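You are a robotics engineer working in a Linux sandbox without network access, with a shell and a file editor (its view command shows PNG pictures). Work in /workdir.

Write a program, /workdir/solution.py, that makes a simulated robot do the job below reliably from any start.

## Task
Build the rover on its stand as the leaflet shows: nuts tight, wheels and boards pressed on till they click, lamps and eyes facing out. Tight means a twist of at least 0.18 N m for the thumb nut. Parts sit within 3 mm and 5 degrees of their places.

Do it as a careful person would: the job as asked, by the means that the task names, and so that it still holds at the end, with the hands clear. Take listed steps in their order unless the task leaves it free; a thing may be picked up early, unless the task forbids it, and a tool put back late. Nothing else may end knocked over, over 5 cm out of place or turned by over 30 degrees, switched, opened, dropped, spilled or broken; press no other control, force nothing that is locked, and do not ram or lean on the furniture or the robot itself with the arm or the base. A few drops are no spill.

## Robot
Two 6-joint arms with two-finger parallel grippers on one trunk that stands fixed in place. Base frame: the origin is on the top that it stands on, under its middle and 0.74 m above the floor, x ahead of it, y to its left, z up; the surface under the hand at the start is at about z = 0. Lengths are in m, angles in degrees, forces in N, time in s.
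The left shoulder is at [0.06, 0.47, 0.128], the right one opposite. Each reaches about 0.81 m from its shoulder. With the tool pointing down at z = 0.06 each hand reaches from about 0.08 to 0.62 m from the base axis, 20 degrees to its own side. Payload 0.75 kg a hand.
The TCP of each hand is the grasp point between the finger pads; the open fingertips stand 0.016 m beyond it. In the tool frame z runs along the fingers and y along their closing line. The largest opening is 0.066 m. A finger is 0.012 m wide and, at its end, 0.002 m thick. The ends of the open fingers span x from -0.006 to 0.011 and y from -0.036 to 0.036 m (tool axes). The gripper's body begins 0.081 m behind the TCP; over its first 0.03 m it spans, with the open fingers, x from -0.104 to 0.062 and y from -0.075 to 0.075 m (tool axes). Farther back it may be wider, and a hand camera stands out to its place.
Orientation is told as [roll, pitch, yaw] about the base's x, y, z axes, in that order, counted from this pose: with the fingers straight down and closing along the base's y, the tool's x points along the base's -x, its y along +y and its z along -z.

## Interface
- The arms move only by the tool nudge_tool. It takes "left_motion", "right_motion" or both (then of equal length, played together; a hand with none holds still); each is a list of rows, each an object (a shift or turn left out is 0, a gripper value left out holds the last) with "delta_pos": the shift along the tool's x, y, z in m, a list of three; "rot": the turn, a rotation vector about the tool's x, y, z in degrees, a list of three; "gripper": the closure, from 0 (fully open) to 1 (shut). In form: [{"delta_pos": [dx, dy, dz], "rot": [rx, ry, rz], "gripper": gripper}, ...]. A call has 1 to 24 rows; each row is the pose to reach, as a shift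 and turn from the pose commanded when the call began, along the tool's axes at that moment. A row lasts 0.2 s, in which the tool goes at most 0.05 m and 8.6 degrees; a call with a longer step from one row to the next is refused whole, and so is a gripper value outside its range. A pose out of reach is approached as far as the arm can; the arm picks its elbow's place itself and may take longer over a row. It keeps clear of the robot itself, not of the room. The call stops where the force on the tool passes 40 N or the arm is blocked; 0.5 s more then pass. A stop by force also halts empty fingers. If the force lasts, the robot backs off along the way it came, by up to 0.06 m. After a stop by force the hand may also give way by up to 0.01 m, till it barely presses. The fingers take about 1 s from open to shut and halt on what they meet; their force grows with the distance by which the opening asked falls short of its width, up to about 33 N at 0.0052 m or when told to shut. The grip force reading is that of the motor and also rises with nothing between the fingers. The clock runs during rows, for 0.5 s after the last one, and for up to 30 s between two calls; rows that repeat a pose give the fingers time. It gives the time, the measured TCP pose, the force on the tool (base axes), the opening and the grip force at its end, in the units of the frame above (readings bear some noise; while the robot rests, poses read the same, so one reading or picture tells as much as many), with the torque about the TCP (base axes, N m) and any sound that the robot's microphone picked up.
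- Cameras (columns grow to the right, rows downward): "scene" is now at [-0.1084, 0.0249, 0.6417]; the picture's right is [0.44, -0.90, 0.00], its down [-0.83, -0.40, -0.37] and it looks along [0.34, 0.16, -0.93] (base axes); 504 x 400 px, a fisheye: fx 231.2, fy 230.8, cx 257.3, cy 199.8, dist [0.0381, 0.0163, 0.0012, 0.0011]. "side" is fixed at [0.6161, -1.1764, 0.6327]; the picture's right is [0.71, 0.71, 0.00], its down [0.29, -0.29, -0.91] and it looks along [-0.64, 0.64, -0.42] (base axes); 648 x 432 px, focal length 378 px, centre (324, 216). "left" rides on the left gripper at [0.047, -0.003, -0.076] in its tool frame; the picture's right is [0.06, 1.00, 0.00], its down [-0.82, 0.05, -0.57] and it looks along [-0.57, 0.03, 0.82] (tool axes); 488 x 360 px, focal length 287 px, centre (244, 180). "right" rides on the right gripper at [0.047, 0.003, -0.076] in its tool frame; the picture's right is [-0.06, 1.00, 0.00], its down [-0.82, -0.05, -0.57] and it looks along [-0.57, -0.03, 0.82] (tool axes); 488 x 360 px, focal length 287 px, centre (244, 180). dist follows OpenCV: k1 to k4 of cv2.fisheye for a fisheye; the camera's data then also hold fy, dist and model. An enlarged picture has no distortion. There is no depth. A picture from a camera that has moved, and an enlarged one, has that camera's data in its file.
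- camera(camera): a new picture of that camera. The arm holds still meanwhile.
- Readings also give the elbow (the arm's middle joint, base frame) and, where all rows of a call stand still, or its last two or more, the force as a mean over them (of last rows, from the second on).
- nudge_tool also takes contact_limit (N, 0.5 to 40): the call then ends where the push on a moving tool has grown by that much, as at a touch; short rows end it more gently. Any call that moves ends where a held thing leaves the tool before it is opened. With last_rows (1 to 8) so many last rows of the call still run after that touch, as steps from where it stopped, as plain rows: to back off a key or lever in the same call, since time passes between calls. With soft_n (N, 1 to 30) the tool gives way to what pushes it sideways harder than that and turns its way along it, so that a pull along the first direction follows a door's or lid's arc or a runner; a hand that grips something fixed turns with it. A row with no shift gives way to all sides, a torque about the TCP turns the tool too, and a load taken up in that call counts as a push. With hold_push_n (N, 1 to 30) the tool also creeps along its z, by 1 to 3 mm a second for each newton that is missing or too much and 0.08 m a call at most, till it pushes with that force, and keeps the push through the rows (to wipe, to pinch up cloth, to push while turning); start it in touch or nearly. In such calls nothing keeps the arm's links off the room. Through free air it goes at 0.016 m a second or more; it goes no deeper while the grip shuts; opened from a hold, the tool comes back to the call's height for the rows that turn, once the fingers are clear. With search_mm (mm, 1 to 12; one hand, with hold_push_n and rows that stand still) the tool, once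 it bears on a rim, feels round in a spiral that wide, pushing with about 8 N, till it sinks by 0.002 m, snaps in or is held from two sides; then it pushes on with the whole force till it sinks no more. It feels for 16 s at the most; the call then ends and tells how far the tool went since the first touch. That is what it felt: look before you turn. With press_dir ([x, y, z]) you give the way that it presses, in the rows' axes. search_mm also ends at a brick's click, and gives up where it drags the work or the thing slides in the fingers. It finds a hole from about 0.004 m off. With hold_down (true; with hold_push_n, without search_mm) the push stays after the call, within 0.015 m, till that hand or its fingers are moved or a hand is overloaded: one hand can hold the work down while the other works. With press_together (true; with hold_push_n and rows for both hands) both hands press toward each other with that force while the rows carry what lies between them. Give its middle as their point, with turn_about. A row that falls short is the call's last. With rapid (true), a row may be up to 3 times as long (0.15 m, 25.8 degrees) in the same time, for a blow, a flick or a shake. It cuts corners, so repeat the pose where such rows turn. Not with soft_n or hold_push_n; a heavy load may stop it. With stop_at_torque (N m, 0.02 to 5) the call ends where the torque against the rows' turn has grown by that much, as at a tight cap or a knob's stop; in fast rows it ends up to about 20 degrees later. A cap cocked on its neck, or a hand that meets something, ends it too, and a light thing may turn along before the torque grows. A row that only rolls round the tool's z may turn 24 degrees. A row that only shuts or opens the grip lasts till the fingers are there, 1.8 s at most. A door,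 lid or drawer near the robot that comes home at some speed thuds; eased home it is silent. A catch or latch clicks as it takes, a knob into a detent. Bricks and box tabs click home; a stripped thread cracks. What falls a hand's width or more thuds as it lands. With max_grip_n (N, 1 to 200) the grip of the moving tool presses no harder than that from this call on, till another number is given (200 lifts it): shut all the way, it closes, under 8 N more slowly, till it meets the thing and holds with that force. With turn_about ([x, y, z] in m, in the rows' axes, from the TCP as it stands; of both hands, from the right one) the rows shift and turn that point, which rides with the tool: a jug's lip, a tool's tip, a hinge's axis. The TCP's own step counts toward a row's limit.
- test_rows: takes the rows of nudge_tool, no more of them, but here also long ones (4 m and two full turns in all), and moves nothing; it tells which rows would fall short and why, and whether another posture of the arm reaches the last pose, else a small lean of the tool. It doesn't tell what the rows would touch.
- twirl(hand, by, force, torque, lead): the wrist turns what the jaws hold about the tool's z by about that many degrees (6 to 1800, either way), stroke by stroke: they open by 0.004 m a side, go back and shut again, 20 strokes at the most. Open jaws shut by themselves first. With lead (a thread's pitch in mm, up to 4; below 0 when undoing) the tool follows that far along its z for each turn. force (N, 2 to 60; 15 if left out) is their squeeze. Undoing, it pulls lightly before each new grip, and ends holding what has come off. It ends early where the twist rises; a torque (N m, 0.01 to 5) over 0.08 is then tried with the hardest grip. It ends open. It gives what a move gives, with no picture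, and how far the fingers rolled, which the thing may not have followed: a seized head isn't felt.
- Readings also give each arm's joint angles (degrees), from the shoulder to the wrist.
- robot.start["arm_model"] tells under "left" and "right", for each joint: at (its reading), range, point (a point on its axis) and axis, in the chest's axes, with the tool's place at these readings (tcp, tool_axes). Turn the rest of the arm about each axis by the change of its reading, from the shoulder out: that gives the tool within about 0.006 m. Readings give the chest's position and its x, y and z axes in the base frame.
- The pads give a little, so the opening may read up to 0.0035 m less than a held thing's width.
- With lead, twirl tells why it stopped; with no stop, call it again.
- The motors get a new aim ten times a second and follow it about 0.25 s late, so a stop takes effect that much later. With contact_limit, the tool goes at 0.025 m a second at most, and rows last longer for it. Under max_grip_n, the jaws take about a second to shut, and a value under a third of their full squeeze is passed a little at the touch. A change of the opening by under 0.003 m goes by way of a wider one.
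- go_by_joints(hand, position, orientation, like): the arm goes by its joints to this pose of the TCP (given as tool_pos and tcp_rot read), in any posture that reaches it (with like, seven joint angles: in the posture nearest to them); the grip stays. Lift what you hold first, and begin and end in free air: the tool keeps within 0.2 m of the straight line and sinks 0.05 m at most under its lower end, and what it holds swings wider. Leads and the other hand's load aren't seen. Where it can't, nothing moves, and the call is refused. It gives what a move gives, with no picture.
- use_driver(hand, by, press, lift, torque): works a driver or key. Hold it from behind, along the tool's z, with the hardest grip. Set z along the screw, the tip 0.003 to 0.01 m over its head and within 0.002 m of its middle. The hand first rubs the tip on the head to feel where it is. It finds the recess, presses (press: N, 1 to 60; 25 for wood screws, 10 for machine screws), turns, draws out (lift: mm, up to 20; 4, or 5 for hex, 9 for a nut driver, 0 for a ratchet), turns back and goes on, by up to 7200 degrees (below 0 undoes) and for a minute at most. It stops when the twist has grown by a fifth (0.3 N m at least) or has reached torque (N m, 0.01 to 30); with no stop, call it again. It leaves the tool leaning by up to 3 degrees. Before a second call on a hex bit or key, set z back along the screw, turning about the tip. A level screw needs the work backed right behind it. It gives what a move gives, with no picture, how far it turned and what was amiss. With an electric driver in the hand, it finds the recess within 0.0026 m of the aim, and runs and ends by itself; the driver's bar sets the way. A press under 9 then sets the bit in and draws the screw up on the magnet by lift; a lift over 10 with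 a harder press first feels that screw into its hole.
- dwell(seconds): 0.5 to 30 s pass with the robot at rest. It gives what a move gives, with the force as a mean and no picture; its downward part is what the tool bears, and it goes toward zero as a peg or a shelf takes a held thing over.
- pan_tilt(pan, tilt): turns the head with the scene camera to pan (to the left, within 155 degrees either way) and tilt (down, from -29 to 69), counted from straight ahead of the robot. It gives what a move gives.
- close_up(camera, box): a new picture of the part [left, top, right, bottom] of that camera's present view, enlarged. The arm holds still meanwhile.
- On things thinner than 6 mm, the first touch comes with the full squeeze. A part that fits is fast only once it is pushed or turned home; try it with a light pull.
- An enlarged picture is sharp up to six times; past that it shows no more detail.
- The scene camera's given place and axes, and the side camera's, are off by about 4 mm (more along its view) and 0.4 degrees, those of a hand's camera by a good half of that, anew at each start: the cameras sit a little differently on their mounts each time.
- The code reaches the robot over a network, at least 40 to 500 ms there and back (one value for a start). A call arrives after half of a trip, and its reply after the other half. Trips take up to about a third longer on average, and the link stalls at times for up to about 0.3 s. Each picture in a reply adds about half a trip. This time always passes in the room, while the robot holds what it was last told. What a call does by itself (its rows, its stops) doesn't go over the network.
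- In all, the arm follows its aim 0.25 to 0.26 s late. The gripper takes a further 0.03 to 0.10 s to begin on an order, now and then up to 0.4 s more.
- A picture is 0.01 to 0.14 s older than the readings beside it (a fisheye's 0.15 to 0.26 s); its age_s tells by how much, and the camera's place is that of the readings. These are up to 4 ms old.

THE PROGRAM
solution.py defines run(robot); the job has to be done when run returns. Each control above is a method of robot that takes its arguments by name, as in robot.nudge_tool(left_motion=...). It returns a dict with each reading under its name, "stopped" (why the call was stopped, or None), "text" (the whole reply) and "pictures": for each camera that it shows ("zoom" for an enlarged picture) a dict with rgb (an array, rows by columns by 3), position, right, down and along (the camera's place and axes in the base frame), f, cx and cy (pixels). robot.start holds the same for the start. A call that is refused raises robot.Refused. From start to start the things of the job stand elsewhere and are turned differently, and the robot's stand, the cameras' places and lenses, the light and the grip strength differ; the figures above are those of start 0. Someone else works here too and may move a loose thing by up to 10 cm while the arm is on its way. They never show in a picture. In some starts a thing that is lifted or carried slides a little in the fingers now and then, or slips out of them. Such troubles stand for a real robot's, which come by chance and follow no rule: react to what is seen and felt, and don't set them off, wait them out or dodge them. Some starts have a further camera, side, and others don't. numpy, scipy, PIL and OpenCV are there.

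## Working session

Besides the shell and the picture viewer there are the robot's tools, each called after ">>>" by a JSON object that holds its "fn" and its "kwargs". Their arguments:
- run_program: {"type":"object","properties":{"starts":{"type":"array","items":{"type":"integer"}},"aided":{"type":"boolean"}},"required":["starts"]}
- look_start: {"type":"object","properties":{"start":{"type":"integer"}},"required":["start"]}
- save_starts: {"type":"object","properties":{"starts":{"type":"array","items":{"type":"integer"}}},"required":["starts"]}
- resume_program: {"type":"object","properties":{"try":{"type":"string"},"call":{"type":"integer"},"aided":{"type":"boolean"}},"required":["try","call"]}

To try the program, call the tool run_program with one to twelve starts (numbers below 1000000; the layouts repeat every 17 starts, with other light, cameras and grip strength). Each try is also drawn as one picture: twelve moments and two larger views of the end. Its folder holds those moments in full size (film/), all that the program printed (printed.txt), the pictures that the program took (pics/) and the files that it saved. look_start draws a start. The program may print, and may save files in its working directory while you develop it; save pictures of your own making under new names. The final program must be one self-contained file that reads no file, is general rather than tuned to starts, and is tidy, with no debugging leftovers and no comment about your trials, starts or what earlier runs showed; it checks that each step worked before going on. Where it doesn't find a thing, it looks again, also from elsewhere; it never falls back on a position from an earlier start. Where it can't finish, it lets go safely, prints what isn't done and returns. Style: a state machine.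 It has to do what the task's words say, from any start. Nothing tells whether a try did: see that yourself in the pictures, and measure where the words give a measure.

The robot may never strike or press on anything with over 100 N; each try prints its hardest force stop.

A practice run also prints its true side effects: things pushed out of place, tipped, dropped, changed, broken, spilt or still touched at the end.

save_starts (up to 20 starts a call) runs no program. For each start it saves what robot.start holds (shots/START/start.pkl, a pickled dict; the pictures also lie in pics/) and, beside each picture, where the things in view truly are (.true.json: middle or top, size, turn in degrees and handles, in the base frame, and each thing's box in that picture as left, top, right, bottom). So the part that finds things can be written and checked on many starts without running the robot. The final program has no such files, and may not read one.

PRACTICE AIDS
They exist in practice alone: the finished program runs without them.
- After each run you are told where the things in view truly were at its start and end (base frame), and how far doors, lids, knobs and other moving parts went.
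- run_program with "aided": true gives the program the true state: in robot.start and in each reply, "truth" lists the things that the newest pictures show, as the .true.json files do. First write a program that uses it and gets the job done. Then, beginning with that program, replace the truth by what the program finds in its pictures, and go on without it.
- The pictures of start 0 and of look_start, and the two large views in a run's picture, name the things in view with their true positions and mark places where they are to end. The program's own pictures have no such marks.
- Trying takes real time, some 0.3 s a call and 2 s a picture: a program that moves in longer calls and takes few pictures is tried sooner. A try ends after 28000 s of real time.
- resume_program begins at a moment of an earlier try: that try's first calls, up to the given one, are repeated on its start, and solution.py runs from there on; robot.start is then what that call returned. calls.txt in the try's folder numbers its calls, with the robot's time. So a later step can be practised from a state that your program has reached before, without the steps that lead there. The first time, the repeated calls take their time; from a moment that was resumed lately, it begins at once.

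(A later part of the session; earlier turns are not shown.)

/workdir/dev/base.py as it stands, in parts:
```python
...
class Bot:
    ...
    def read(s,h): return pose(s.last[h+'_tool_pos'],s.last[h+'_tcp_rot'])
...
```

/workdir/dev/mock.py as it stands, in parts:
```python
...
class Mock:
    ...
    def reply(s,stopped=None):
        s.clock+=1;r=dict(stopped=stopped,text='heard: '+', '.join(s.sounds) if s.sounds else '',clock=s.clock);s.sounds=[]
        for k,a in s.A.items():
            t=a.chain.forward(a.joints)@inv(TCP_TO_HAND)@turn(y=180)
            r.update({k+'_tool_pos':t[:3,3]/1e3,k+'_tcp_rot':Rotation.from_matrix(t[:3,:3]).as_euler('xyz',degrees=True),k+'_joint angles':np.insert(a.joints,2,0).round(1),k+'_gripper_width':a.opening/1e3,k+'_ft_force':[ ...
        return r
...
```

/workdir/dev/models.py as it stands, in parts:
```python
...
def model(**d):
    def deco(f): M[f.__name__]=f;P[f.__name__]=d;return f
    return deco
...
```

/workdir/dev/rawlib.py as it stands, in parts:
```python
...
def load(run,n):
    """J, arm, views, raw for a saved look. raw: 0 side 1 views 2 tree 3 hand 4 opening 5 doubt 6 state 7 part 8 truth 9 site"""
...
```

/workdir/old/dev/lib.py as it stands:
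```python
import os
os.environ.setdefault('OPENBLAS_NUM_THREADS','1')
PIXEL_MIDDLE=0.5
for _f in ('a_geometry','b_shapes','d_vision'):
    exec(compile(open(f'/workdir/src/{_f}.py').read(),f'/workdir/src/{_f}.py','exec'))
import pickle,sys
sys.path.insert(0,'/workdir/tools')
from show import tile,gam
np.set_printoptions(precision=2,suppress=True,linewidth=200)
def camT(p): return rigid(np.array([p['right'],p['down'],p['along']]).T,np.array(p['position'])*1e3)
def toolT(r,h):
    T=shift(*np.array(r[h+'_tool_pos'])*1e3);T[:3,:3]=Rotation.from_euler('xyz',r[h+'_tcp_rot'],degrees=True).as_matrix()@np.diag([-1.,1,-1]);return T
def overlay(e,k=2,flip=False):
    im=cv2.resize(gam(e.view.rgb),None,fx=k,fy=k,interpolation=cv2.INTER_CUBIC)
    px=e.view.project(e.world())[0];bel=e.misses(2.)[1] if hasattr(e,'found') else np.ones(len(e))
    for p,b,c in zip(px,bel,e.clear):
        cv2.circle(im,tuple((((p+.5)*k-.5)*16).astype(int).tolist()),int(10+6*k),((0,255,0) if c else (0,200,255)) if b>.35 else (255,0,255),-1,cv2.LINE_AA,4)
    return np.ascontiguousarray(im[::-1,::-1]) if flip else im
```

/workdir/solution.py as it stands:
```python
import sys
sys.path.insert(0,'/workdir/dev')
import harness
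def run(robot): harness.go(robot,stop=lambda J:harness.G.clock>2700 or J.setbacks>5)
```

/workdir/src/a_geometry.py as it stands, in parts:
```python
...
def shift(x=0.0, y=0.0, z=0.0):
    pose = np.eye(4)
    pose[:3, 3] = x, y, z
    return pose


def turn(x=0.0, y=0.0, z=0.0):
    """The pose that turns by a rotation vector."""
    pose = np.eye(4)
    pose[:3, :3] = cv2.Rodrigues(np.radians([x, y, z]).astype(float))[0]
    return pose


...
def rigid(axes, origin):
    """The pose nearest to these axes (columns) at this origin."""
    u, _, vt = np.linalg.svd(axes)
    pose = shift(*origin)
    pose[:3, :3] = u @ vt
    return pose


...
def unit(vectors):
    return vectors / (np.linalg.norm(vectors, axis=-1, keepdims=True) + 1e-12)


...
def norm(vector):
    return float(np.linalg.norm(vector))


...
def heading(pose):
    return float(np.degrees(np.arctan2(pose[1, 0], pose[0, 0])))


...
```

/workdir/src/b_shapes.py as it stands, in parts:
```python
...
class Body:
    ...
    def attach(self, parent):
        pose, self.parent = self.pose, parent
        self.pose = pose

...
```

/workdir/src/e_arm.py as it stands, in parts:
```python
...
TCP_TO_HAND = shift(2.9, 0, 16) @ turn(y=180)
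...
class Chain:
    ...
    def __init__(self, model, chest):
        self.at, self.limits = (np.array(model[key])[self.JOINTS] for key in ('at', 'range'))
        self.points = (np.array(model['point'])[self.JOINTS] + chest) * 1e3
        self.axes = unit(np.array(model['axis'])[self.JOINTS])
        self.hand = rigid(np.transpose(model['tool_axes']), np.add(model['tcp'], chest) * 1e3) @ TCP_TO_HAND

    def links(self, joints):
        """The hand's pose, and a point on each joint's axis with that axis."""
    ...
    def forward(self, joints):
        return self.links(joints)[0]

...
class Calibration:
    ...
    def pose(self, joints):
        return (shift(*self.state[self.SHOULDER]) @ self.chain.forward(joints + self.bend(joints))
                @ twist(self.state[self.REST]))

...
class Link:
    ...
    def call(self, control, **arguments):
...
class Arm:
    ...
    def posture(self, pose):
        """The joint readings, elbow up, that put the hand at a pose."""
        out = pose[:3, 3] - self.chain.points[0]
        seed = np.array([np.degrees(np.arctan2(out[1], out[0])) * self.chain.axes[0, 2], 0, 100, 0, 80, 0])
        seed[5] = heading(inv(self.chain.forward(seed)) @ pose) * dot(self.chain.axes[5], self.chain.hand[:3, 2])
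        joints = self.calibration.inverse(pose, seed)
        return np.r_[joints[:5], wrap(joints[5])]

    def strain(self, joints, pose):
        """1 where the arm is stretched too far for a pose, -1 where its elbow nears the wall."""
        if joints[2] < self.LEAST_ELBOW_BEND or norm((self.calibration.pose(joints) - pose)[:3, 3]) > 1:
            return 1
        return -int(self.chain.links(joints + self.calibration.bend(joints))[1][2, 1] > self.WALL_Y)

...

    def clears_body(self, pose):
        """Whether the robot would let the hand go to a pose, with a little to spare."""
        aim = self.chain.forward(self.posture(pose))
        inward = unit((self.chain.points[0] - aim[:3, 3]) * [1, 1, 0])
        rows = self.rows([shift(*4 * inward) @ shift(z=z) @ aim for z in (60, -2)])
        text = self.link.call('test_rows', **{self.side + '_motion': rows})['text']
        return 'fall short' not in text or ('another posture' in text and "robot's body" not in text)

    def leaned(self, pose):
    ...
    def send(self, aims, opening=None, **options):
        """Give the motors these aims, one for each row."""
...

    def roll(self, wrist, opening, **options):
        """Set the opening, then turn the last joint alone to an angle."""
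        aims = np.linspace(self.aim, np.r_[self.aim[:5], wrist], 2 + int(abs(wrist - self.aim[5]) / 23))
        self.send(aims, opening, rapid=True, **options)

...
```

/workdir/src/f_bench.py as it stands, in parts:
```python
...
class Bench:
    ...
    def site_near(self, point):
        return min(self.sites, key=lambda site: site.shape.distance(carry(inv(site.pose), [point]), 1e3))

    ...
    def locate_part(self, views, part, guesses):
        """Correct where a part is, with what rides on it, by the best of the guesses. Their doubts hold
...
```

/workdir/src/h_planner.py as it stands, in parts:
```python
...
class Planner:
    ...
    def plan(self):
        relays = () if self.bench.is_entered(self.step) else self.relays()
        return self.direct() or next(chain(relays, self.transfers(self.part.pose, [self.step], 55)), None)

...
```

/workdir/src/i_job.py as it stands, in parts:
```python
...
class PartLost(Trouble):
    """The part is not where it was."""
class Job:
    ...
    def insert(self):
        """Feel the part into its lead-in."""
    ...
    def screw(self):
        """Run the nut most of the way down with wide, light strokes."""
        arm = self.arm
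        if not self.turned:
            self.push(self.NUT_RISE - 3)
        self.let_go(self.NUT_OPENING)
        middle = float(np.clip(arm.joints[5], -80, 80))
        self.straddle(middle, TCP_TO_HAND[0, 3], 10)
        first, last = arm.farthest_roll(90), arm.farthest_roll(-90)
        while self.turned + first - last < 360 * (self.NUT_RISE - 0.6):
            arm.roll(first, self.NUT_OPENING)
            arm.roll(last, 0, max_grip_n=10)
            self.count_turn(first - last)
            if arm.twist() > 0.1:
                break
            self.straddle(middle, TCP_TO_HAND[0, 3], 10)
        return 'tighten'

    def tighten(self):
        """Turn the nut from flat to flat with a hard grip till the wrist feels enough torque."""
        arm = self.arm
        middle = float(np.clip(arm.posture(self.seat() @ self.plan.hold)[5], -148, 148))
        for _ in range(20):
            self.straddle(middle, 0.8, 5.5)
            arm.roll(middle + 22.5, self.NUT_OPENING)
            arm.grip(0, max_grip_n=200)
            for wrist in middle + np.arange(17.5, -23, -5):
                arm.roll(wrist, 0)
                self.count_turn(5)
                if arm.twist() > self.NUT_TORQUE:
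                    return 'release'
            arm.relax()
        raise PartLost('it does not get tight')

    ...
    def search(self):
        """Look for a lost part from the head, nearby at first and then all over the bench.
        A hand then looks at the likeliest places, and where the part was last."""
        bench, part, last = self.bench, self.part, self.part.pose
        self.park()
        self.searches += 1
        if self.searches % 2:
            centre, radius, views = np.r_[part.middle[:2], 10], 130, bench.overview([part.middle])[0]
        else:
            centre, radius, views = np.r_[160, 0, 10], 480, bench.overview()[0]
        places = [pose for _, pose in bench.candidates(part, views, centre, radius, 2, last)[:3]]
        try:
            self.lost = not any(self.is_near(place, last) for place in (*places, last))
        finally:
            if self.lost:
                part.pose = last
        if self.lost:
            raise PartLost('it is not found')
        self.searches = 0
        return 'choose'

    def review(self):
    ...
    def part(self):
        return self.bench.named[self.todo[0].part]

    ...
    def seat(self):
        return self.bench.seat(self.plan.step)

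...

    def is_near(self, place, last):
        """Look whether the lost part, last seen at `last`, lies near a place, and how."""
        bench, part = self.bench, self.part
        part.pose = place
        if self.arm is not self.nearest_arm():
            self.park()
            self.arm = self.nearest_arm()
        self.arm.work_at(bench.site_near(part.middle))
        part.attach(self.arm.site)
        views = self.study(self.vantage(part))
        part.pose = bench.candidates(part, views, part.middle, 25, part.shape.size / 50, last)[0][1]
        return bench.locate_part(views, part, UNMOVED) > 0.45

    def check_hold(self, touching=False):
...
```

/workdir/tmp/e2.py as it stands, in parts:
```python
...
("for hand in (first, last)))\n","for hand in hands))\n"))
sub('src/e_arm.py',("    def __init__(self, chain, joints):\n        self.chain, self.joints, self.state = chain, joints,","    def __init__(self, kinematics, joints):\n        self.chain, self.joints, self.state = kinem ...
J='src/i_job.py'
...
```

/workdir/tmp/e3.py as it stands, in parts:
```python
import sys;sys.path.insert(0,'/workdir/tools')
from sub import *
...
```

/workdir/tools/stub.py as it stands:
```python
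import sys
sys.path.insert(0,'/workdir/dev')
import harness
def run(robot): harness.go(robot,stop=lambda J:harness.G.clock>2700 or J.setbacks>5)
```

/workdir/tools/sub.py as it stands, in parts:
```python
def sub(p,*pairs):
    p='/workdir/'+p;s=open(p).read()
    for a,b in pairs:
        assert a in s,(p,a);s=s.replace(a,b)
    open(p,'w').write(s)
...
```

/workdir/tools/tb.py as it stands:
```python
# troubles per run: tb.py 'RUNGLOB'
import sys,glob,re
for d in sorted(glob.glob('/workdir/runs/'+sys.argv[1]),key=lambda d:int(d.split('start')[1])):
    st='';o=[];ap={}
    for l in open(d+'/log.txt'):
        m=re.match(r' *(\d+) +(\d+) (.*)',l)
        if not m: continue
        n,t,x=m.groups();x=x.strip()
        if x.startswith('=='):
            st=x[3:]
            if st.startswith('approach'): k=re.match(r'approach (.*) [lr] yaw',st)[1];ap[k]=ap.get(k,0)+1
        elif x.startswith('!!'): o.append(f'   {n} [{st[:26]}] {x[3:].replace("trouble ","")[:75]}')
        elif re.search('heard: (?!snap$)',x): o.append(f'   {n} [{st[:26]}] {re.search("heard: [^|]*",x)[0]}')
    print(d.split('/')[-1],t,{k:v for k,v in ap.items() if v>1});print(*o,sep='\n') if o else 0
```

```bash
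cd /workdir && cat dev/mock.py; python3 -c "
import pickle,numpy as np
s=pickle.load(open('shots/1/start.pkl','rb'))
for side in ('left','right'):
    m=s['arm_model'][side]
    print(side, m['at'], m['range']); print(np.round(m['axis'],3)); print(m['tool_axes'])
"
```

```text
# kinematic mock robot with a flat-shaded renderer: catches code errors offline. usage: mock.py START [regex of parts] [drop:part:rest ...]
import harness,shutil
from lib import *
rng=np.random.default_rng(0)
def render(scene,pose,f,cx,cy,w,h):
    k=1.5;u,v=np.meshgrid((np.arange(int(w/k))+.5)*w/int(w/k),(np.arange(int(h/k))+.5)*h/int(h/k));rays=unit(np.stack([(u-cx)/f,(v-cy)/f,u*0+1],-1).reshape(-1,3))@pose[:3,:3].T
    d,wh,so,col=cast(scene[::-1],pose[:3,3],rays);P=(rays*np.minimum(d,2000)[:,None]).reshape(*u.shape,3)
    n=unit(np.cross(np.gradient(P,axis=0),np.gradient(P,axis=1)));im=np.nan_to_num(col,nan=165).reshape(P.shape)*(.85+.15*np.abs(n[...,2:]))
    return np.clip(cv2.resize(im,(w,h),interpolation=cv2.INTER_LINEAR)+rng.normal(0,1.5,(h,w,3)),0,255).astype(np.uint8)
class Mock:
    class Refused(Exception): pass
    def __init__(s,st,drops={}):
        import dry
        J=dry.job(st);s.start=J.link.start;s.B=J.bench;s.A={a.side:a for a in J.arms};s.held={};s.sounds=[];s.latched=set();s.turn={};s.drops=drops;s.clock=0
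        for a in J.arms: a.calibration.state[:6]=rng.normal(0,.7,6);a.T=0;a.hand.pose=a.calibration.pose(a.joints)
    def reply(s,stopped=None):
        s.clock+=1;r=dict(stopped=stopped,text='heard: '+', '.join(s.sounds) if s.sounds else '',clock=s.clock);s.sounds=[]
        for k,a in s.A.items():
            t=a.chain.forward(a.joints)@inv(TCP_TO_HAND)@turn(y=180)
            r.update({k+'_tool_pos':t[:3,3]/1e3,k+'_tcp_rot':Rotation.from_matrix(t[:3,:3]).as_euler('xyz',degrees=True),k+'_joint angles':np.insert(a.joints,2,0).round(1),k+'_gripper_width':a.opening/1e3,k+'_ft_force':[0,0,0],k+'_wrist_torque':[0,0,a.T],k+'_finger_force':0})
        return r
    def seat(s,p): st=next(x for x in LEAFLET if x.part==p.name);b=s.B.named[st.base];return st,b,b.pose@st.seat
    def to(s,a,pose):
        q6=a.joints[5];a.aim=a.chain.inverse(pose,a.aim);a.joints=a.aim-a.drag(a.aim)[0]+np.clip(a.joints-a.aim+a.drag(a.aim)[0],-a.drag(a.aim)[1],a.drag(a.aim)[1]);a.hand.pose=a.calibration.pose(a.joints);p=s.held.get(a.side);a.T=0
        if not p: return
        st,b,seat=s.seat(p);way=b.pose[:3,:3]@st.way;d=(seat-p.pose)[:3,3];floor=6.2 if st.finish=='screw' else 0
        if p.parent is not a.hand:
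            s.turn[p]=s.turn.get(p,0)+q6-a.joints[5];p.pose=seat@shift(z=max(0,6.2-s.turn[p]/360));a.T=max(0,s.turn[p]-2200)*.04;return
        over=floor-dot(d,way) if norm(np.cross(d,way))<4 else 0
        if norm(np.cross(d,way))>=4:
            way=np.array([0,0,-1.]);k=s.B.packed(p);over=k[2,3]-p.pose[2,3] if norm((k-p.pose)[:2,3])<5 and lean(p.pose)<5 else s.B.ground(p.middle[:2])-carry(p.pose,p.shape.corner)[:,2].min()
        elif over>0 and st.finish=='press' and p not in s.latched: s.latched.add(p);s.sounds+=['snap']+['pop']*(p.name=='green board');s.latched-={s.B.named['computer']} if p.name=='green board' else set()
        if over>0: a.hand.pose=shift(*-over*way)@a.hand.pose;a.joints=a.calibration.inverse(a.hand.pose,a.joints)
        if p.name in s.drops and p.pose[2,3]>60:
            m=p.middle[:2]+rng.normal(0,8,2);rest=p.shape.resting_poses()[s.drops.pop(p.name)];p.attach(None);s.held.pop(a.side);a.set_opening(0)
            for _ in range(300):
                p.pose=shift(*m,s.B.ground(m))@turn(z=rng.uniform(-180,180))@rest;m=m+rng.normal(0,5,2)
                if s.B.is_free(p,p.pose): break
            harness.say('MOCK drop',p.middle.round(),untwist(p.pose)[3:].round());return 'the held thing left the tool'
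    def nudge_tool(s,left_motion=None,right_motion=None,**k):
        a=s.A['left' if left_motion else 'right'];rows=left_motion or right_motion;assert len(rows)<=24;t=a.chain.forward(a.aim)@inv(TCP_TO_HAND)
        for r in rows:
            if 'gripper' in r: s.grip(a,66*(1-r['gripper']))
            stop=s.to(a,t@twist(np.r_[np.multiply(r['delta_pos'],1e3),r['rot']])@TCP_TO_HAND)
            if stop: return s.reply(stop)
        return s.reply()
    def grip(s,a,o):
        p=s.held.get(a.side)
        if o>0:
            a.set_opening(o)
            if p:
                st,b,seat=s.seat(p);near=norm((seat-p.pose)[:3,3]);p.attach(b if near<9 else None);s.held.pop(a.side)
                if near<3: p.pose=seat
        elif not p:
            w=a.opening;a.set_opening(0);D={p:[min(cast([p],carry(a.hand.pose,[x,w/2*k,1]),-k*a.hand.pose[None,:3,1])[0][0] for x in(-4,0,4)) for k in(1,-1)] for p in s.B.parts}
            for p,d in sorted(D.items(),key=lambda x:sum(x[1])):
                if sum(d)<w:
                    a.set_opening((41 if p.name=='chassis' else w-sum(d))-1);s.held[a.side]=p;st,b,seat=s.seat(p)
                    if st.finish=='press' and p.parent is b and p not in s.latched: s.latched.add(p);s.sounds+=['snap']
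                    if not(st.finish=='screw' and p.parent is b): p.attach(a.hand);p.local=shift(y=(d[0]-d[1])/2*(p.name!='chassis'))@p.local
                    break
    def go_by_joints(s,hand,position,orientation,like):
        s.to(s.A[hand],tcp_pose({hand+'_tcp_rot':orientation,hand+'_tool_pos':position},hand)@TCP_TO_HAND);return s.reply()
    def pan_tilt(s,**k): return s.reply()
    dwell=pan_tilt
    def test_rows(s,**k): return {'text':'every row is in reach'}
    def camera(s,camera,box=None):
        pose=s.B.head.pose if camera=='scene' else s.A[camera].camera.pose;p=dict(s.start['pictures'][camera]);h,w=p['rgb'].shape[:2]
        if box and camera=='scene':
            d=np.array([(box[0]+box[2])/2-p['cx'],(box[1]+box[3])/2-p['cy']])/p['f'];d=d*np.tan(norm(d))/norm(d);w=h=504;p.update(f=760,cx=252-760*d[0],cy=252-760*d[1])
        elif box: k=w/(box[2]-box[0]);p.update(f=p['f']*k,cx=(p['cx']-box[0])*k,cy=(p['cy']-box[1])*k)
        p.update(position=pose[:3,3]/1e3,right=pose[:3,0],down=pose[:3,1],along=pose[:3,2])
        if box or camera!='scene': p['rgb']=render(s.B.scene+[f for a in s.A.values() for f in a.fingers],pose,p['f'],p['cx'],p['cy'],w,h)
        return dict(text='',pictures={'zoom' if box else camera:p})
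    close_up=camera
if __name__=='__main__':
    st=int(sys.argv[1]);d=f'/workdir/runs/mock_start{st}';shutil.rmtree(d,ignore_errors=True);os.makedirs(d);os.chdir(d)
    M=Mock(st,{x.split(':')[0]:int(x.split(':')[1]) for x in sys.argv[3:]})
    def prep(J):
        J.todo=[t for t in J.todo if re.search(sys.argv[2] if len(sys.argv)>2 else '',t.part)]
        for t in LEAFLET[:LEAFLET.index(J.todo[-1])]:
            if t not in J.todo:
                for B in(J.bench,M.B): B.named[t.part].parent=B.named[t.base];B.named[t.part].local=t.seat
        import lib;lib.LEAFLET=LEAFLET[:LEAFLET.index(J.todo[-1])+1]
    harness.go(M,prep=prep)
left [-0.18, -3.86, 0.0, 91.46, 0.12, 93.3, -0.24] [[-175.0, 175.0], [-104.0, 70.0], [0.0, 0.0], [2.0, 178.0], [-175.0, 175.0], [-105.0, 126.0], [-175.0, 175.0]]
[[ 0.     0.    -1.   ]
 [-0.003  1.     0.   ]
 [ 0.     0.     0.   ]
 [-0.003  1.     0.   ]
 [-0.999 -0.003 -0.042]
 [-0.003  1.    -0.002]
 [ 0.016  0.002  1.   ]]
[[-0.9999, 0.0004, 0.0148], [0.0004, 1.0, -0.0022], [-0.0148, -0.0022, -0.9999]]
right [11.94, -8.02, 0.0, 94.88, -0.13, 93.95, 11.85] [[-175.0, 175.0], [-104.0, 70.0], [0.0, 0.0], [2.0, 178.0], [-175.0, 175.0], [-105.0, 126.0], [-175.0, 175.0]]
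[[ 0.     0.     1.   ]
 [-0.207  0.978  0.   ]
 [ 0.     0.     0.   ]
 [-0.207  0.978  0.   ]
 [ 0.977  0.206  0.055]
 [-0.207  0.978 -0.002]
 [-0.013 -0.005 -1.   ]]
[[-0.9999, -0.0005, 0.0125], [-0.0005, 1.0, -0.0052], [-0.0125, -0.0052, -0.9999]]
```

```bash
cd /workdir && grep -n "front nut" runs/023_start1/log.txt | head -40; grep -n "robot's body" runs/023_start1/log.txt | head; cat tools/b.py
```

```text
947: 669    714 == choose front nut 
948: 671    714 == approach front nut l yaw -9>4 tilt 0 w 25.2 screw
953: 674    718 == take front nut 
963: 681    725 == bring front nut 
970: 684    729 == insert front nut 
989: 692    735 == screw front nut 
1027: 721    775 == retreat front nut 
1033: 732    785 == choose front nut 
1034: 734    785 == acquaint front nut 
1039: 738    793 == choose front nut 
1040: 740    793 == approach front nut l yaw 4>4 tilt 0 w 25.2 screw
1044: 743    795 == take front nut 
1054: 750    801 == screw front nut 
1075: 769    827 == retreat front nut 
1081: 780    836 == choose front nut 
1082: 784    836 == acquaint front nut 
1087: 788    845 == choose front nut 
1088: 790    845 == approach front nut r yaw 4>4 tilt 0 w 25.2 screw
1092: 793    848 == take front nut 
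1101: 799    853 == screw front nut 
1143: 841    911 == tighten front nut 
1381:1087   1159 == retreat front nut 
1384:1090   1164 == choose front nut 
1385:1090   1164 == search front nut 
1407:1120   1231 == choose front nut 
1409:1124   1249 == acquaint front nut 
1414:1128   1260 == choose front nut 
1416:1132   1265 == approach front nut l yaw -85>0 tilt 52 w 25.2 [110. 180. 4.]
1422:1135   1275 == retreat front nut 
1426:1138   1280 == retreat front nut 
1430:1141   1283 == retreat front nut 
1024: 721    775 >> nudge_tool left hand out of reach, approached as far as the arm can: row 9 (row 9: the arm would meet the robot's body; short by 0.0 m and 21.0 degrees)
1072: 769    827 >> nudge_tool left hand out of reach, approached as far as the arm can: row 2 (row 2: the arm would meet the robot's body; short by 0.0 m and 8.0 degrees)
# brief log: only the chosen part fit of each look. b.py RUN a b
import sys,re
a,b=int(sys.argv[2]),int(sys.argv[3]);H=[0,.05,.05,.05,.12,.12,.12,.12,.3];fits=[]
def z(s): return re.sub(r'\s+',' ',re.sub(r'(?<![\d.])(-?)0\.(\d)',r'\1.\2',s.replace('-0. ','0 ').replace('-0.]','0]').replace('. ',' ').replace('.]',']'))).replace('[ ','[').replace(' ]',']')
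def flush():
    if fits: i=max(range(len(fits)),key=lambda i:fits[i][0]-H[min(i,8)]);print(z(fits[i][1]),f'g{i}' if i else '');fits.clear()
for l in open(f'/workdir/runs/{sys.argv[1]}/log.txt'):
    m=re.match(r' *(\d+) +\d+ (.*)',l)
    if not m or not a<=int(m[1])<=b: continue
    n,x=m.groups();f=re.match(r'fit#\d+ (pads|middle) (\[.*?\]) m (\S+)/(\d+)(.*)',x)
    if f: fits.append((float(f[3]),f'{n} m{f[3]}/{f[4]}'+(f[5].replace(' | seat ',' s').replace('hold ','h') if f[5].strip() else ' d'+f[2])));continue
    flush()
    if x.startswith('fit#'):
        f=re.match(r'fit#\d+ (.*?) (\[.*?\]) m (\S+)/(\d+)',x)
        if float(f[3])>.6 and max(abs(float(v)) for v in f[2][1:-1].split())<1.5: continue
        x=f'{f[1]} {f[2]} m{f[3]}/{f[4]}'
    x=re.sub(r'move . to \[ *\S+ +\S+ +(\S+)\] miss \[ *(\S+ +\S+ +\S+).*?\]',r'mv z\1 [\2]',x);x=re.sub(r' went.*(?= F)| went.*','',x).replace('nudge_tool ','')
    if len(sys.argv)<5 or not re.search(sys.argv[4],x): print(n,z(x)[:150])
flush()
```

```bash
cd /workdir && sed -n 989,1026p runs/023_start1/log.txt | grep -v "fit#" | cut -c1-200; echo ...; sed -n 1054,1074p runs/023_start1/log.txt | grep -v "fit#"| cut -c1-200;  echo ...; sed -n 1101,1150p runs/023_start1/log.txt | grep -v "fit#"| cut -c1-200; sed -n 1416,1436p runs/023_start1/log.txt | cut -c1-260
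```

```text
 692    735 == screw front nut 
 693    738 move l to [69. 38. 80.] miss [ 0.3 -0.1 3. -0.2 0.1 -0. ] F [-0. -4. 13.]
 698    742 grip 34.0 -> 34.6 0.0 went [ 0. 0.3 0.1 0.1 -0. -0. ]
 699    743 roll 80.6 lag -0.57 axis [ 2.9 0.9 12.2] T 0.07 0.01 34.6
 701    744 move l to [67. 38. 81.] miss [ 0.9 0.2 -1.2 0. 0. -0. ] F [ 0. 9. -1.]
 702    745 move l to [67. 38. 81.] miss [ 0.1 0.7 -0.1 0.3 0.1 -0.1] F [ 0. 0. -0.]
 706    748 roll 170.6 lag 0.12 axis [ 0.4 2.4 10.4] T -0.01 -0.07 34.6
 707    752 roll -9.1 lag -0.19 axis [-1.3 1.7 10.5] T 0.02 -0.04 23.3
 708    754 roll 79.7 lag 0.28 axis [-0.3 1. 10.7] T -0.01 -0.08 34.1
 710    755 move l to [66. 38. 81.] miss [ 0.2 -0. -0.6 -0. -0. 0.3] F [-0. -6. 2.]
 712    758 roll 170.3 lag 0.42 axis [0.8 2. 9.7] T 0.0 -0.09 34.1
 713    761 roll -8.7 lag -0.61 axis [-0.8 0.4 9.8] T 0.08 0.02 23.5
 714    763 roll 79.4 lag 0.61 axis [-0.2 1.1 10. ] T -0.02 -0.11 34.5
 716    765 roll 170.3 lag 0.42 axis [ 0.3 0.4 10.3] T 0.01 -0.08 34.5
 717    768 roll -8.9 lag -0.41 axis [-0.8 0.4 10.1] T 0.02 -0.02 23.2
 718    770 roll 79.7 lag 0.32 axis [-0.2 -0.2 10.1] T 0.0 -0.08 34.6
 720    772 roll 170.3 lag 0.43 axis [ 0.5 2. 10. ] T -0.02 -0.1 34.6
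 721    775 >> nudge_tool left hand out of reach, approached as far as the arm can: row 9 (row 9: the arm would meet the robot's body; short by 0.0 m and 21.0 degrees)
 721    775 !! trouble Stopped out of reach
 721    775 roll 12.4 lag 0.0 axis [-0.7 1.2 9.9] T 0.05 -0.03 23.1
...
 750    801 == screw front nut 
 752    804 grip 34.0 -> 34.1 0.0 went [-0.2 -0.4 -0.3 -0.1 0. -0. ]
 753    805 roll 80.5 lag -0.5 axis [ 3.3 -0.2 10.2] T 0.01 -0.02 34.1
 755    806 move l to [66. 37. 81.] miss [-0.1 -0.2 0.4 -0.1 -0.1 -0.1] F [1. 2. 1.]
 759    809 roll 170.2 lag 0.59 axis [-0.1 -0.3 10.3] T -0.02 -0.11 34.1
 760    812 roll -8.7 lag -0.57 axis [-0.6 0.1 10.3] T 0.03 -0.01 24.6
 761    814 roll 79.6 lag 0.39 axis [ 0.4 -0.9 10.4] T 0.02 -0.07 33.9
 763    816 roll 170.6 lag 0.16 axis [ 0.1 1.6 10.3] T 0.06 -0.04 33.9
 764    819 roll -8.6 lag -0.66 axis [-0.7 0.5 10.4] T 0.0 -0.02 25.0
 765    821 roll 79.5 lag 0.49 axis [-0. 0.3 10.5] T 0.0 -0.09 34.1
 767    823 roll 170.4 lag 0.35 axis [-0.2 0.1 10.6] T 0.0 -0.08 34.1
 768    826 roll -8.5 lag -0.74 axis [-0.6 -0.2 10.3] T 0.01 -0.01 25.0
 769    827 >> nudge_tool left hand out of reach, approached as far as the arm can: row 2 (row 2: the arm would meet the robot's body; short by 0.0 m and 8.0 degrees)
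 769    827 !! trouble Stopped out of reach
 769    827 roll 4.8 lag 0.0 axis [-0.6 -1.1 10.3] T 0.0 -0.06 33.9
...
 799    853 == screw front nut 
 801    856 grip 34.0 -> 34.6 0.0 went [ 0. 0.3 0. 0.1 -0. -0. ]
 802    858 roll 80.1 lag -0.11 axis [1.1 0.6 7.9] T 0.0 -0.05 34.6
 804    859 move r to [66. 36. 81.] miss [ 1. -0.2 -0.7 -0.1 0.2 0.1] F [ 0. 3. -5.]
 805    860 move r to [66. 36. 81.] miss [ 0.3 0. 0.4 0.1 -0.2 -0. ] F [ 0. 15. -1.]
 809    863 roll 170.1 lag 0.42 axis [ 0.1 2.4 10.8] T -0.03 -0.1 34.6
 810    866 roll -9.0 lag -0.43 axis [ 2.2 -0.2 10.8] T -0.07 -0.07 23.2
 811    868 roll 79.9 lag 0.13 axis [ 0.2 -0.2 11.3] T 0.01 -0.06 34.0
 813    870 move r to [67. 36. 81.] miss [-1.6 -0. 0.4 0.1 0.1 -0.1] F [ -0. -11. -0.]
 814    871 move r to [67. 36. 81.] miss [-0.3 0.3 0.4 0.1 0.1 -0.1] F [ 0. -8. -1.]
 816    873 roll 170.2 lag 0.32 axis [-0.3 2.7 11. ] T 0.02 -0.07 34.0
 817    877 roll -9.0 lag -0.47 axis [ 2.2 0.4 11.2] T -0.03 -0.05 23.3
 818    879 roll 79.6 lag 0.39 axis [ 0.1 0.6 10.8] T 0.03 -0.07 34.6
 820    880 move r to [68. 36. 81.] miss [-1. 0.1 -0.6 -0.2 0.1 -0.1] F [ -1. -12. -2.]
 821    881 move r to [68. 36. 81.] miss [ 0.1 -0.3 -2.5 -0.1 -0.1 -0. ] F [-0. 15. 0.]
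 822    882 move r to [68. 36. 81.] miss [ 0.7 -0.3 0.6 -0.1 -0.2 -0. ] F [-0. 2. -4.]
 824    885 roll 170.0 lag 0.54 axis [ 0.6 1.5 10.9] T -0.01 -0.1 34.6
 825    888 roll -9.2 lag -0.25 axis [ 1. 0.4 11.1] T -0.03 -0.06 23.4
 826    891 roll 79.9 lag 0.11 axis [-0.3 0.5 10.9] T -0.04 -0.09 34.5
 828    892 move r to [67. 36. 81.] miss [-0.4 -0.4 0.9 -0.1 0.1 -0.1] F [-0. -6. 1.]
 829    893 move r to [67. 36. 81.] miss [-0.7 -0.3 -1.9 -0.3 0.1 -0.1] F [-0. -5. 2.]
 830    894 move r to [67. 36. 81.] miss [-0.6 -0.3 -1.4 -0. 0. 0. ] F [-0. 15. -0.]
 831    895 move r to [67. 36. 81.] miss [-0.1 0.4 1.3 0.2 0. 0. ] F [-0. -1. -4.]
 832    896 move r to [67. 36. 81.] miss [-0.2 0.5 0.4 0.2 0. 0. ] F [-0. 8. 2.]
 834    898 roll 170.2 lag 0.37 axis [-0.2 2.5 10.4] T -0.01 -0.09 34.5
 835    901 roll -9.0 lag -0.46 axis [ 1.1 0.4 10.8] T 0.0 -0.03 23.0
 836    903 roll 79.4 lag 0.57 axis [-0.3 0.3 10.8] T -0.01 -0.1 34.2
 838    905 roll 170.0 lag 0.51 axis [ 0.3 2.6 10.8] T 0.0 -0.09 34.2
 839    909 roll -8.9 lag -0.57 axis [ 1.1 0.3 10.9] T 0.03 -0.01 23.7
 840    911 roll 79.8 lag 0.18 axis [-1. 0.1 10.7] T -0.01 -0.08 34.2
 841    911 == tighten front nut 
 842    913 roll 85.2 lag 0.31 axis [-0.7 0.1 10.9] T 0.0 -0.08 34.2
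 844    914 move r to [69. 37. 76.] miss [ 0.1 -0.3 -0.1 0.3 0. 0.1] F [-0. 1. 4.]
 846    917 roll 107.7 lag 0.29 axis [ 2.2 -0.3 5.8] T 0.0 -0.08 34.2
 847    918 grip 0 -> 24.4 29.9 went [-0. 0.1 0. 0. -0. -0.3]
 848    919 roll 103.4 lag -0.36 axis [ 2.2 -0.4 5.9] T 0.03 -0.02 24.4
1132   1265 == approach front nut l yaw -85>0 tilt 52 w 25.2 [110. 180. 4.]
1133   1275 move l to [104. 73. 121.] miss [ 1.9 -1.5 0.5 0.1 -0.1 -0. ] F [0. 0. 3.]
1135   1275 fit#849 left hand [-0.5 0.7 -0.1 0. -0.3 -0. ] m 0.74/702 
1135   1275 fit#850 middle [ 0.4 -1.9 -0. 0. 0. -0.1] m 0.16/77 
1135   1275 fit#851 middle [-3.6 -9.7 -0.1 -0.1 -0. 3.4] m 0.38/76 
1135   1275 !! trouble PartLost it is not where it was
1135   1275 == retreat front nut 
1137   1278 grip 66.0 -> 66.2 0.1 went [-0.1 -0. -0.1 0. -0. 0. ]
1138   1280 >> nudge_tool left hand out of reach, approached as far as the arm can: row 7 (row 7: joint 5 at its end (1 is at the shoulder); short by 0.003 m and 0.0 degrees)
1138   1280 !! trouble Stopped out of reach
1138   1280 == retreat front nut 
1140   1282 grip 66.0 -> 66.2 0.0 went [ 0.1 0. -0. 0. -0. -0. ]
1141   1283 >> nudge_tool left hand out of reach, approached as far as the arm can: row 2 (row 2: joint 5 at its end (1 is at the shoulder); short by 0.006 m and 0.0 degrees)
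1141   1283 !! trouble Stopped out of reach
1141   1283 == retreat front nut 
1141   1283 !! SystemError('stop')
Traceback (most recent call last):
  File "/workdir/src/i_job.py", line 35, in run
    self.state = getattr(self, self.state)()
                 ~~~~~~~~~~~~~~~~~~~~~~~~~^^
  File "/workdir/src/i_job.py", line 268, in retreat
```

```bash
cd /workdir && cat tools/sub.py && cat > tmp/e1.py <<'EOF'
import sys; sys.path.insert(0,'/workdir/tools')
from sub import *
sub('src/e_arm.py',
("""        self.hand = rigid(np.transpose(model['tool_axes']), np.add(model['tcp'], chest) * 1e3) @ TCP_TO_HAND
""","""        self.hand = rigid(np.transpose(model['tool_axes']), np.add(model['tcp'], chest) * 1e3) @ TCP_TO_HAND
        self.sense = np.sign(dot(self.axes[5], self.hand[:3, 2]))  # which way the last joint turns the hand
"""),
("""heading(inv(self.chain.forward(seed)) @ pose) * dot(self.chain.axes[5], self.chain.hand[:3, 2])""",
 """heading(inv(self.chain.forward(seed)) @ pose) * self.chain.sense"""),
('''        """1 where the arm is stretched too far for a pose, -1 where its elbow nears the wall."""
        if joints[2] < self.LEAST_ELBOW_BEND or norm((self.calibration.pose(joints) - pose)[:3, 3]) > 1:
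''','''        """1 where a pose stretches the arm or bends its wrist too far, -1 where its elbow nears the wall."""
        if (joints[2] < self.LEAST_ELBOW_BEND or joints[4] > self.chain.limits[4, 1] - 3
                or norm((self.calibration.pose(joints) - pose)[:3, 3]) > 1):
'''))
s=open('src/e_arm.py').read()
i=s.index('    def roll(self')
s=s[:i]+'''    # The wrist. Its angles count anticlockwise as seen from above.

    def wrist(self, joints):
        return self.chain.sense * joints[5]

    def rolled(self, wrist):
        """The present aim with the wrist at an angle."""
        return np.r_[self.aim[:5], self.chain.sense * wrist]

    def roll(self, wrist, opening, **options):
        """Set the opening, then turn the wrist alone to an angle."""
        aims = np.linspace(self.aim, self.rolled(wrist), 2 + int(abs(wrist - self.wrist(self.aim)) / 23))
        self.send(aims, opening, rapid=True, **options)

    def farthest_roll(self, most):
        """The angle to which the wrist can go, by up to `most`, before the hand nears the head's mast."""
        wrist, nearer = self.wrist(self.aim), shift(*-6 * unit(self.hand.pose[:2, 3]))
        for by in most * np.array([1, 0.8, 0.6, 0.4]):
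            if self.may_pass([nearer @ self.chain.forward(self.rolled(wrist + angle)) for angle in np.linspace(0, by, 21)[1:]]):
                return wrist + by
        return wrist + 0.2 * most

    def twist(self):
        """The torque that the wrist bears beyond its friction, from its motor and from its lag, in N m."""
        return (self.reply[self.side + '_wrist_torque'][2] + 0.125 * self.wrist(self.joints - self.aim)) / 2 - 0.06
'''
open('src/e_arm.py','w').write(s)
sub('src/e_arm.py',
('''    def clears_body(self, pose):
        """Whether the robot would let the hand go to a pose, with a little to spare."""
        aim = self.chain.forward(self.posture(pose))
        inward = unit((self.chain.points[0] - aim[:3, 3]) * [1, 1, 0])
        rows = self.rows([shift(*4 * inward) @ shift(z=z) @ aim for z in (60, -2)])
        text = self.link.call('test_rows', **{self.side + '_motion': rows})['text']
        return 'fall short' not in text or ('another posture' in text and "robot's body" not in text)
''','''    def may_pass(self, poses):
        """Whether the robot would let the hand be aimed through these poses."""
        text = self.link.call('test_rows', **{self.side + '_motion': self.rows(poses)})['text']
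        return 'fall short' not in text or ('another posture' in text and "robot's body" not in text)

    def clears_body(self, pose):
        """Whether the robot would let the hand go to a pose, with a little to spare."""
        aim = self.chain.forward(self.posture(pose))
        inward = unit((self.chain.points[0] - aim[:3, 3]) * [1, 1, 0])
        return self.may_pass([shift(*4 * inward) @ shift(z=z) @ aim for z in (60, -2)])
'''))
sub('src/i_job.py',
("middle = float(np.clip(arm.joints[5], -80, 80))","middle = float(np.clip(arm.wrist(arm.joints), -80, 80))"),
("middle = float(np.clip(arm.posture(self.seat() @ self.plan.hold)[5], -148, 148))","middle = float(np.clip(arm.wrist(arm.posture(self.seat() @ self.plan.hold)), -148, 148))"))
EOF
python3 tmp/e1.py && grep -h "robot's body" runs/02[23]*/log.txt | cut -c1-250; grep -B12 "robot's body" runs/023_start{4,10,5,7,8,9,11,12,16}/log.txt | grep -v "fit#" | cut -c1-200
```

```text
def sub(p,*pairs):
    p='/workdir/'+p;s=open(p).read()
    for a,b in pairs:
        assert a in s,(p,a);s=s.replace(a,b)
    open(p,'w').write(s)
def between(p,a,b,new):
    p='/workdir/'+p;s=open(p).read();i=s.index(a);j=s.index(b,i+1) if b else len(s);open(p,'w').write(s[:i]+new+s[j:])
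 464    421 >> nudge_tool left hand out of reach, approached as far as the arm can: row 7 (row 7: the arm would meet the robot's body; short by 0.028 m and 5.0 degrees)
 721    775 >> nudge_tool left hand out of reach, approached as far as the arm can: row 9 (row 9: the arm would meet the robot's body; short by 0.0 m and 21.0 degrees)
 769    827 >> nudge_tool left hand out of reach, approached as far as the arm can: row 2 (row 2: the arm would meet the robot's body; short by 0.0 m and 8.0 degrees)
1008   1075 >> nudge_tool right hand out of reach, approached as far as the arm can: row 4 (row 4: the arm would meet the robot's body; short by 0.004 m and 0.0 degrees)
runs/023_start11/log.txt- 978   1055 == choose right light bar 
runs/023_start11/log.txt- 989   1062 move r to [ 340. -380. 190.] miss [ 0.6 -0.3 -0.2 -0.1 -0.1 -0.3] F [8. 3. 1.]
runs/023_start11/log.txt-1001   1062 == approach right light bar r yaw 174>-71 tilt 30 w 51.6 lower
runs/023_start11/log.txt-1003   1071 move r to [ -7. -309. 50.] miss [ 0.7 -0.3 0.5 0. -0.2 -0.1] F [-2. 2. 3.]
runs/023_start11/log.txt-1005   1071 == take right light bar 
runs/023_start11/log.txt-1006   1073 move r to [ 7. -311. 25.] miss [ 0.2 0.5 1.4 0.1 -0.2 -0.2] F [-0. -0. 4.]
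runs/023_start11/log.txt:1008   1075 >> nudge_tool right hand out of reach, approached as far as the arm can: row 4 (row 4: the arm would meet the robot's body; short by 0.004 m and 0.0 degrees)
```

```bash
cd /workdir && cat > tmp/e2.py <<'EOF'
import sys; sys.path.insert(0,'/workdir/tools')
from sub import *
sub('src/e_arm.py',
('''        inward = unit((self.chain.points[0] - aim[:3, 3]) * [1, 1, 0])
        return self.may_pass([shift(*4 * inward) @ shift(z=z) @ aim for z in (60, -2)])
''','''        return self.may_pass([shift(z=60) @ aim, *(shift(x, y, -2) @ aim for x, y in product((-3.5, 3.5), repeat=2))])
'''))
sub('src/i_job.py',
('''        try:
            self.lost = not any(self.is_near(place, last) for place in (*places, last))
        finally:
            if self.lost:
                part.pose = last
        if self.lost:
            raise PartLost('it is not found')
        self.searches = 0
''','''        tried = [(0.45, last)]
        try:
            for place in *places, last:
                if tried[-1][0] < 0.62:
                    tried.append((self.look_near(place, last), part.pose))
        finally:
            share, part.pose = max(tried, key=itemgetter(0))
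            part.attach(bench.site_near(part.middle))
        if share <= 0.45:
            raise PartLost('it is not found')
        self.lost, self.searches = False, 0
'''),
('''    def is_near(self, place, last):
        """Look whether the lost part, last seen at `last`, lies near a place, and how."""
''','''    def look_near(self, place, last):
        """Look how the lost part, last seen at `last`, may lie near a place. Gives the share of its edges that are met."""
'''),
("        return bench.locate_part(views, part, UNMOVED) > 0.45\n","        return bench.locate_part(views, part, UNMOVED)\n"))
sub('dev/mock.py',("s.turn[p]=s.turn.get(p,0)+q6-a.joints[5]","s.turn[p]=s.turn.get(p,0)+(q6-a.joints[5])*a.chain.sense"))
EOF
python3 tmp/e2.py && (time python3 dev/mock.py 1 '' & python3 dev/mock.py 10 '' 'rear nut:0' 'battery:1' 'right motor:0'; wait) 2>&1 | tail; python3 tools/tb.py 'mock_start1*'
```

```text
The rover is built.
real 143 left 0

real	2m27.680s
user	2m21.446s
sys	0m1.249s
The rover is built.
real 263 left 0
mock_start1 568 {'computer': 2}
   769 [press green board] heard: snap, pop
mock_start10 748 {'right motor': 2, 'battery': 8, 'rear nut': 2, 'computer': 2}
   79 [bring right motor] Stopped the held thing left the tool
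   361 [bring battery] Stopped the held thing left the tool
   427 [inspect battery] Trouble it sits askew
   469 [inspect battery] Trouble it sits askew
   512 [inspect battery] Trouble it sits askew
   556 [inspect battery] Trouble it sits askew
   599 [inspect battery] Trouble it sits askew
   641 [inspect battery] Trouble it sits askew
   727 [bring rear nut] Stopped the held thing left the tool
   1161 [press green board] heard: snap, pop
```

```bash
cd /workdir && python3 tools/b.py mock_start10 361 470 'mv |grip|go_by' | head -90
```

```text
361 MOCK drop [46 323 19] [-162 78 0]
361 !! trouble Stopped the held thing left the tool
361 == retreat battery 
372 refind stand [163.2 -41.7 0] 19.9
372 == choose battery 
372 == search battery 
374 candidates 10s .88 [46 322 19] [-2 0 -52]; .37 [50 305 33] [-91 -27 -108]; .31 [31 318 33] [97 -47 97];
382 candidates 9s 1.24 [46 322 20] [-1 0 -52]; .41 [41 341 4] [-17 -1 -1];
382 m.97/317 d[0 0 0 0 0 0] 
382 == choose battery 
384 == acquaint battery 
388 == choose battery 
390 == approach battery l yaw 38>-70 tilt 15 w 57.4 lower
393 m.96/189 d[-.1 -.1 .2 0 0 -.1] 
393 == take battery 
395 m.99/97 d[0 0 0 0 0 -.1] 
399 m.91/199 h[-.2 0 -.1 0 0 0] 
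400 == bring battery 
405 m.92/199 s[0 -.1 38 -.3 0 0] h[-.2 0 -.3 0 -.2 0] 
405 == insert battery 
408 m.92/199 s[0 .1 20.3 0 0 0] h[-.2 0 -.2 0 -.1 0] 
413 m.94/143 s[0 -.4 10.1 -.9 -.1 -.2] h[-.1 0 -.3 0 -1 -.3] 
413 == lower battery 
417 m.93/122 s[0 0 -2.1 .1 0 .2] h[-.1 0 -.2 0 -.9 -.1] 
417 == release battery 
420 == inspect battery 
427 m.96/203 s[.2 -1.8 -2.4 -2.9 -.8 .8] g1
427 !! trouble Trouble it sits askew
427 == retreat battery 
430 == choose battery 
432 == approach battery l yaw -69>-70 tilt 0 w 57.4 lower
435 m.92/123 s[.2 -2.3 -2.5 -2.9 -.7 .8] 
435 == take battery 
437 m.93/64 s[.2 -2.2 -2.5 -2.9 -.7 .7] 
441 m.91/130 s[.2 -1.9 -2.5 -2.6 -.8 .9] h[-.3 0 0 0 .3 .2] 
442 == bring battery 
447 m.96/198 s[-.1 1.1 38.4 2.1 0 -.1] h[-.9 0 .3 0 2.4 .1] g1
447 == insert battery 
450 m.94/198 s[-.1 .2 20.7 .7 0 0] h[-.9 -.1 .5 0 3.1 .1] 
455 m.92/151 s[0 -.1 10 -.3 0 .2] h[-.9 -.1 .5 -.1 2.8 .2] 
455 == lower battery 
459 m.95/128 s[.2 -.4 -2.2 -.9 0 0] h[-.8 0 .5 0 1.9 .2] 
459 == release battery 
462 == inspect battery 
469 m.91/188 s[.3 -1.2 -2.8 -.2 -.1 -.2] g1
469 !! trouble Trouble it sits askew
469 == retreat battery 
```

```bash
cd /workdir && cp tools/stub.py solution.py
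```

```text
(no output)
```

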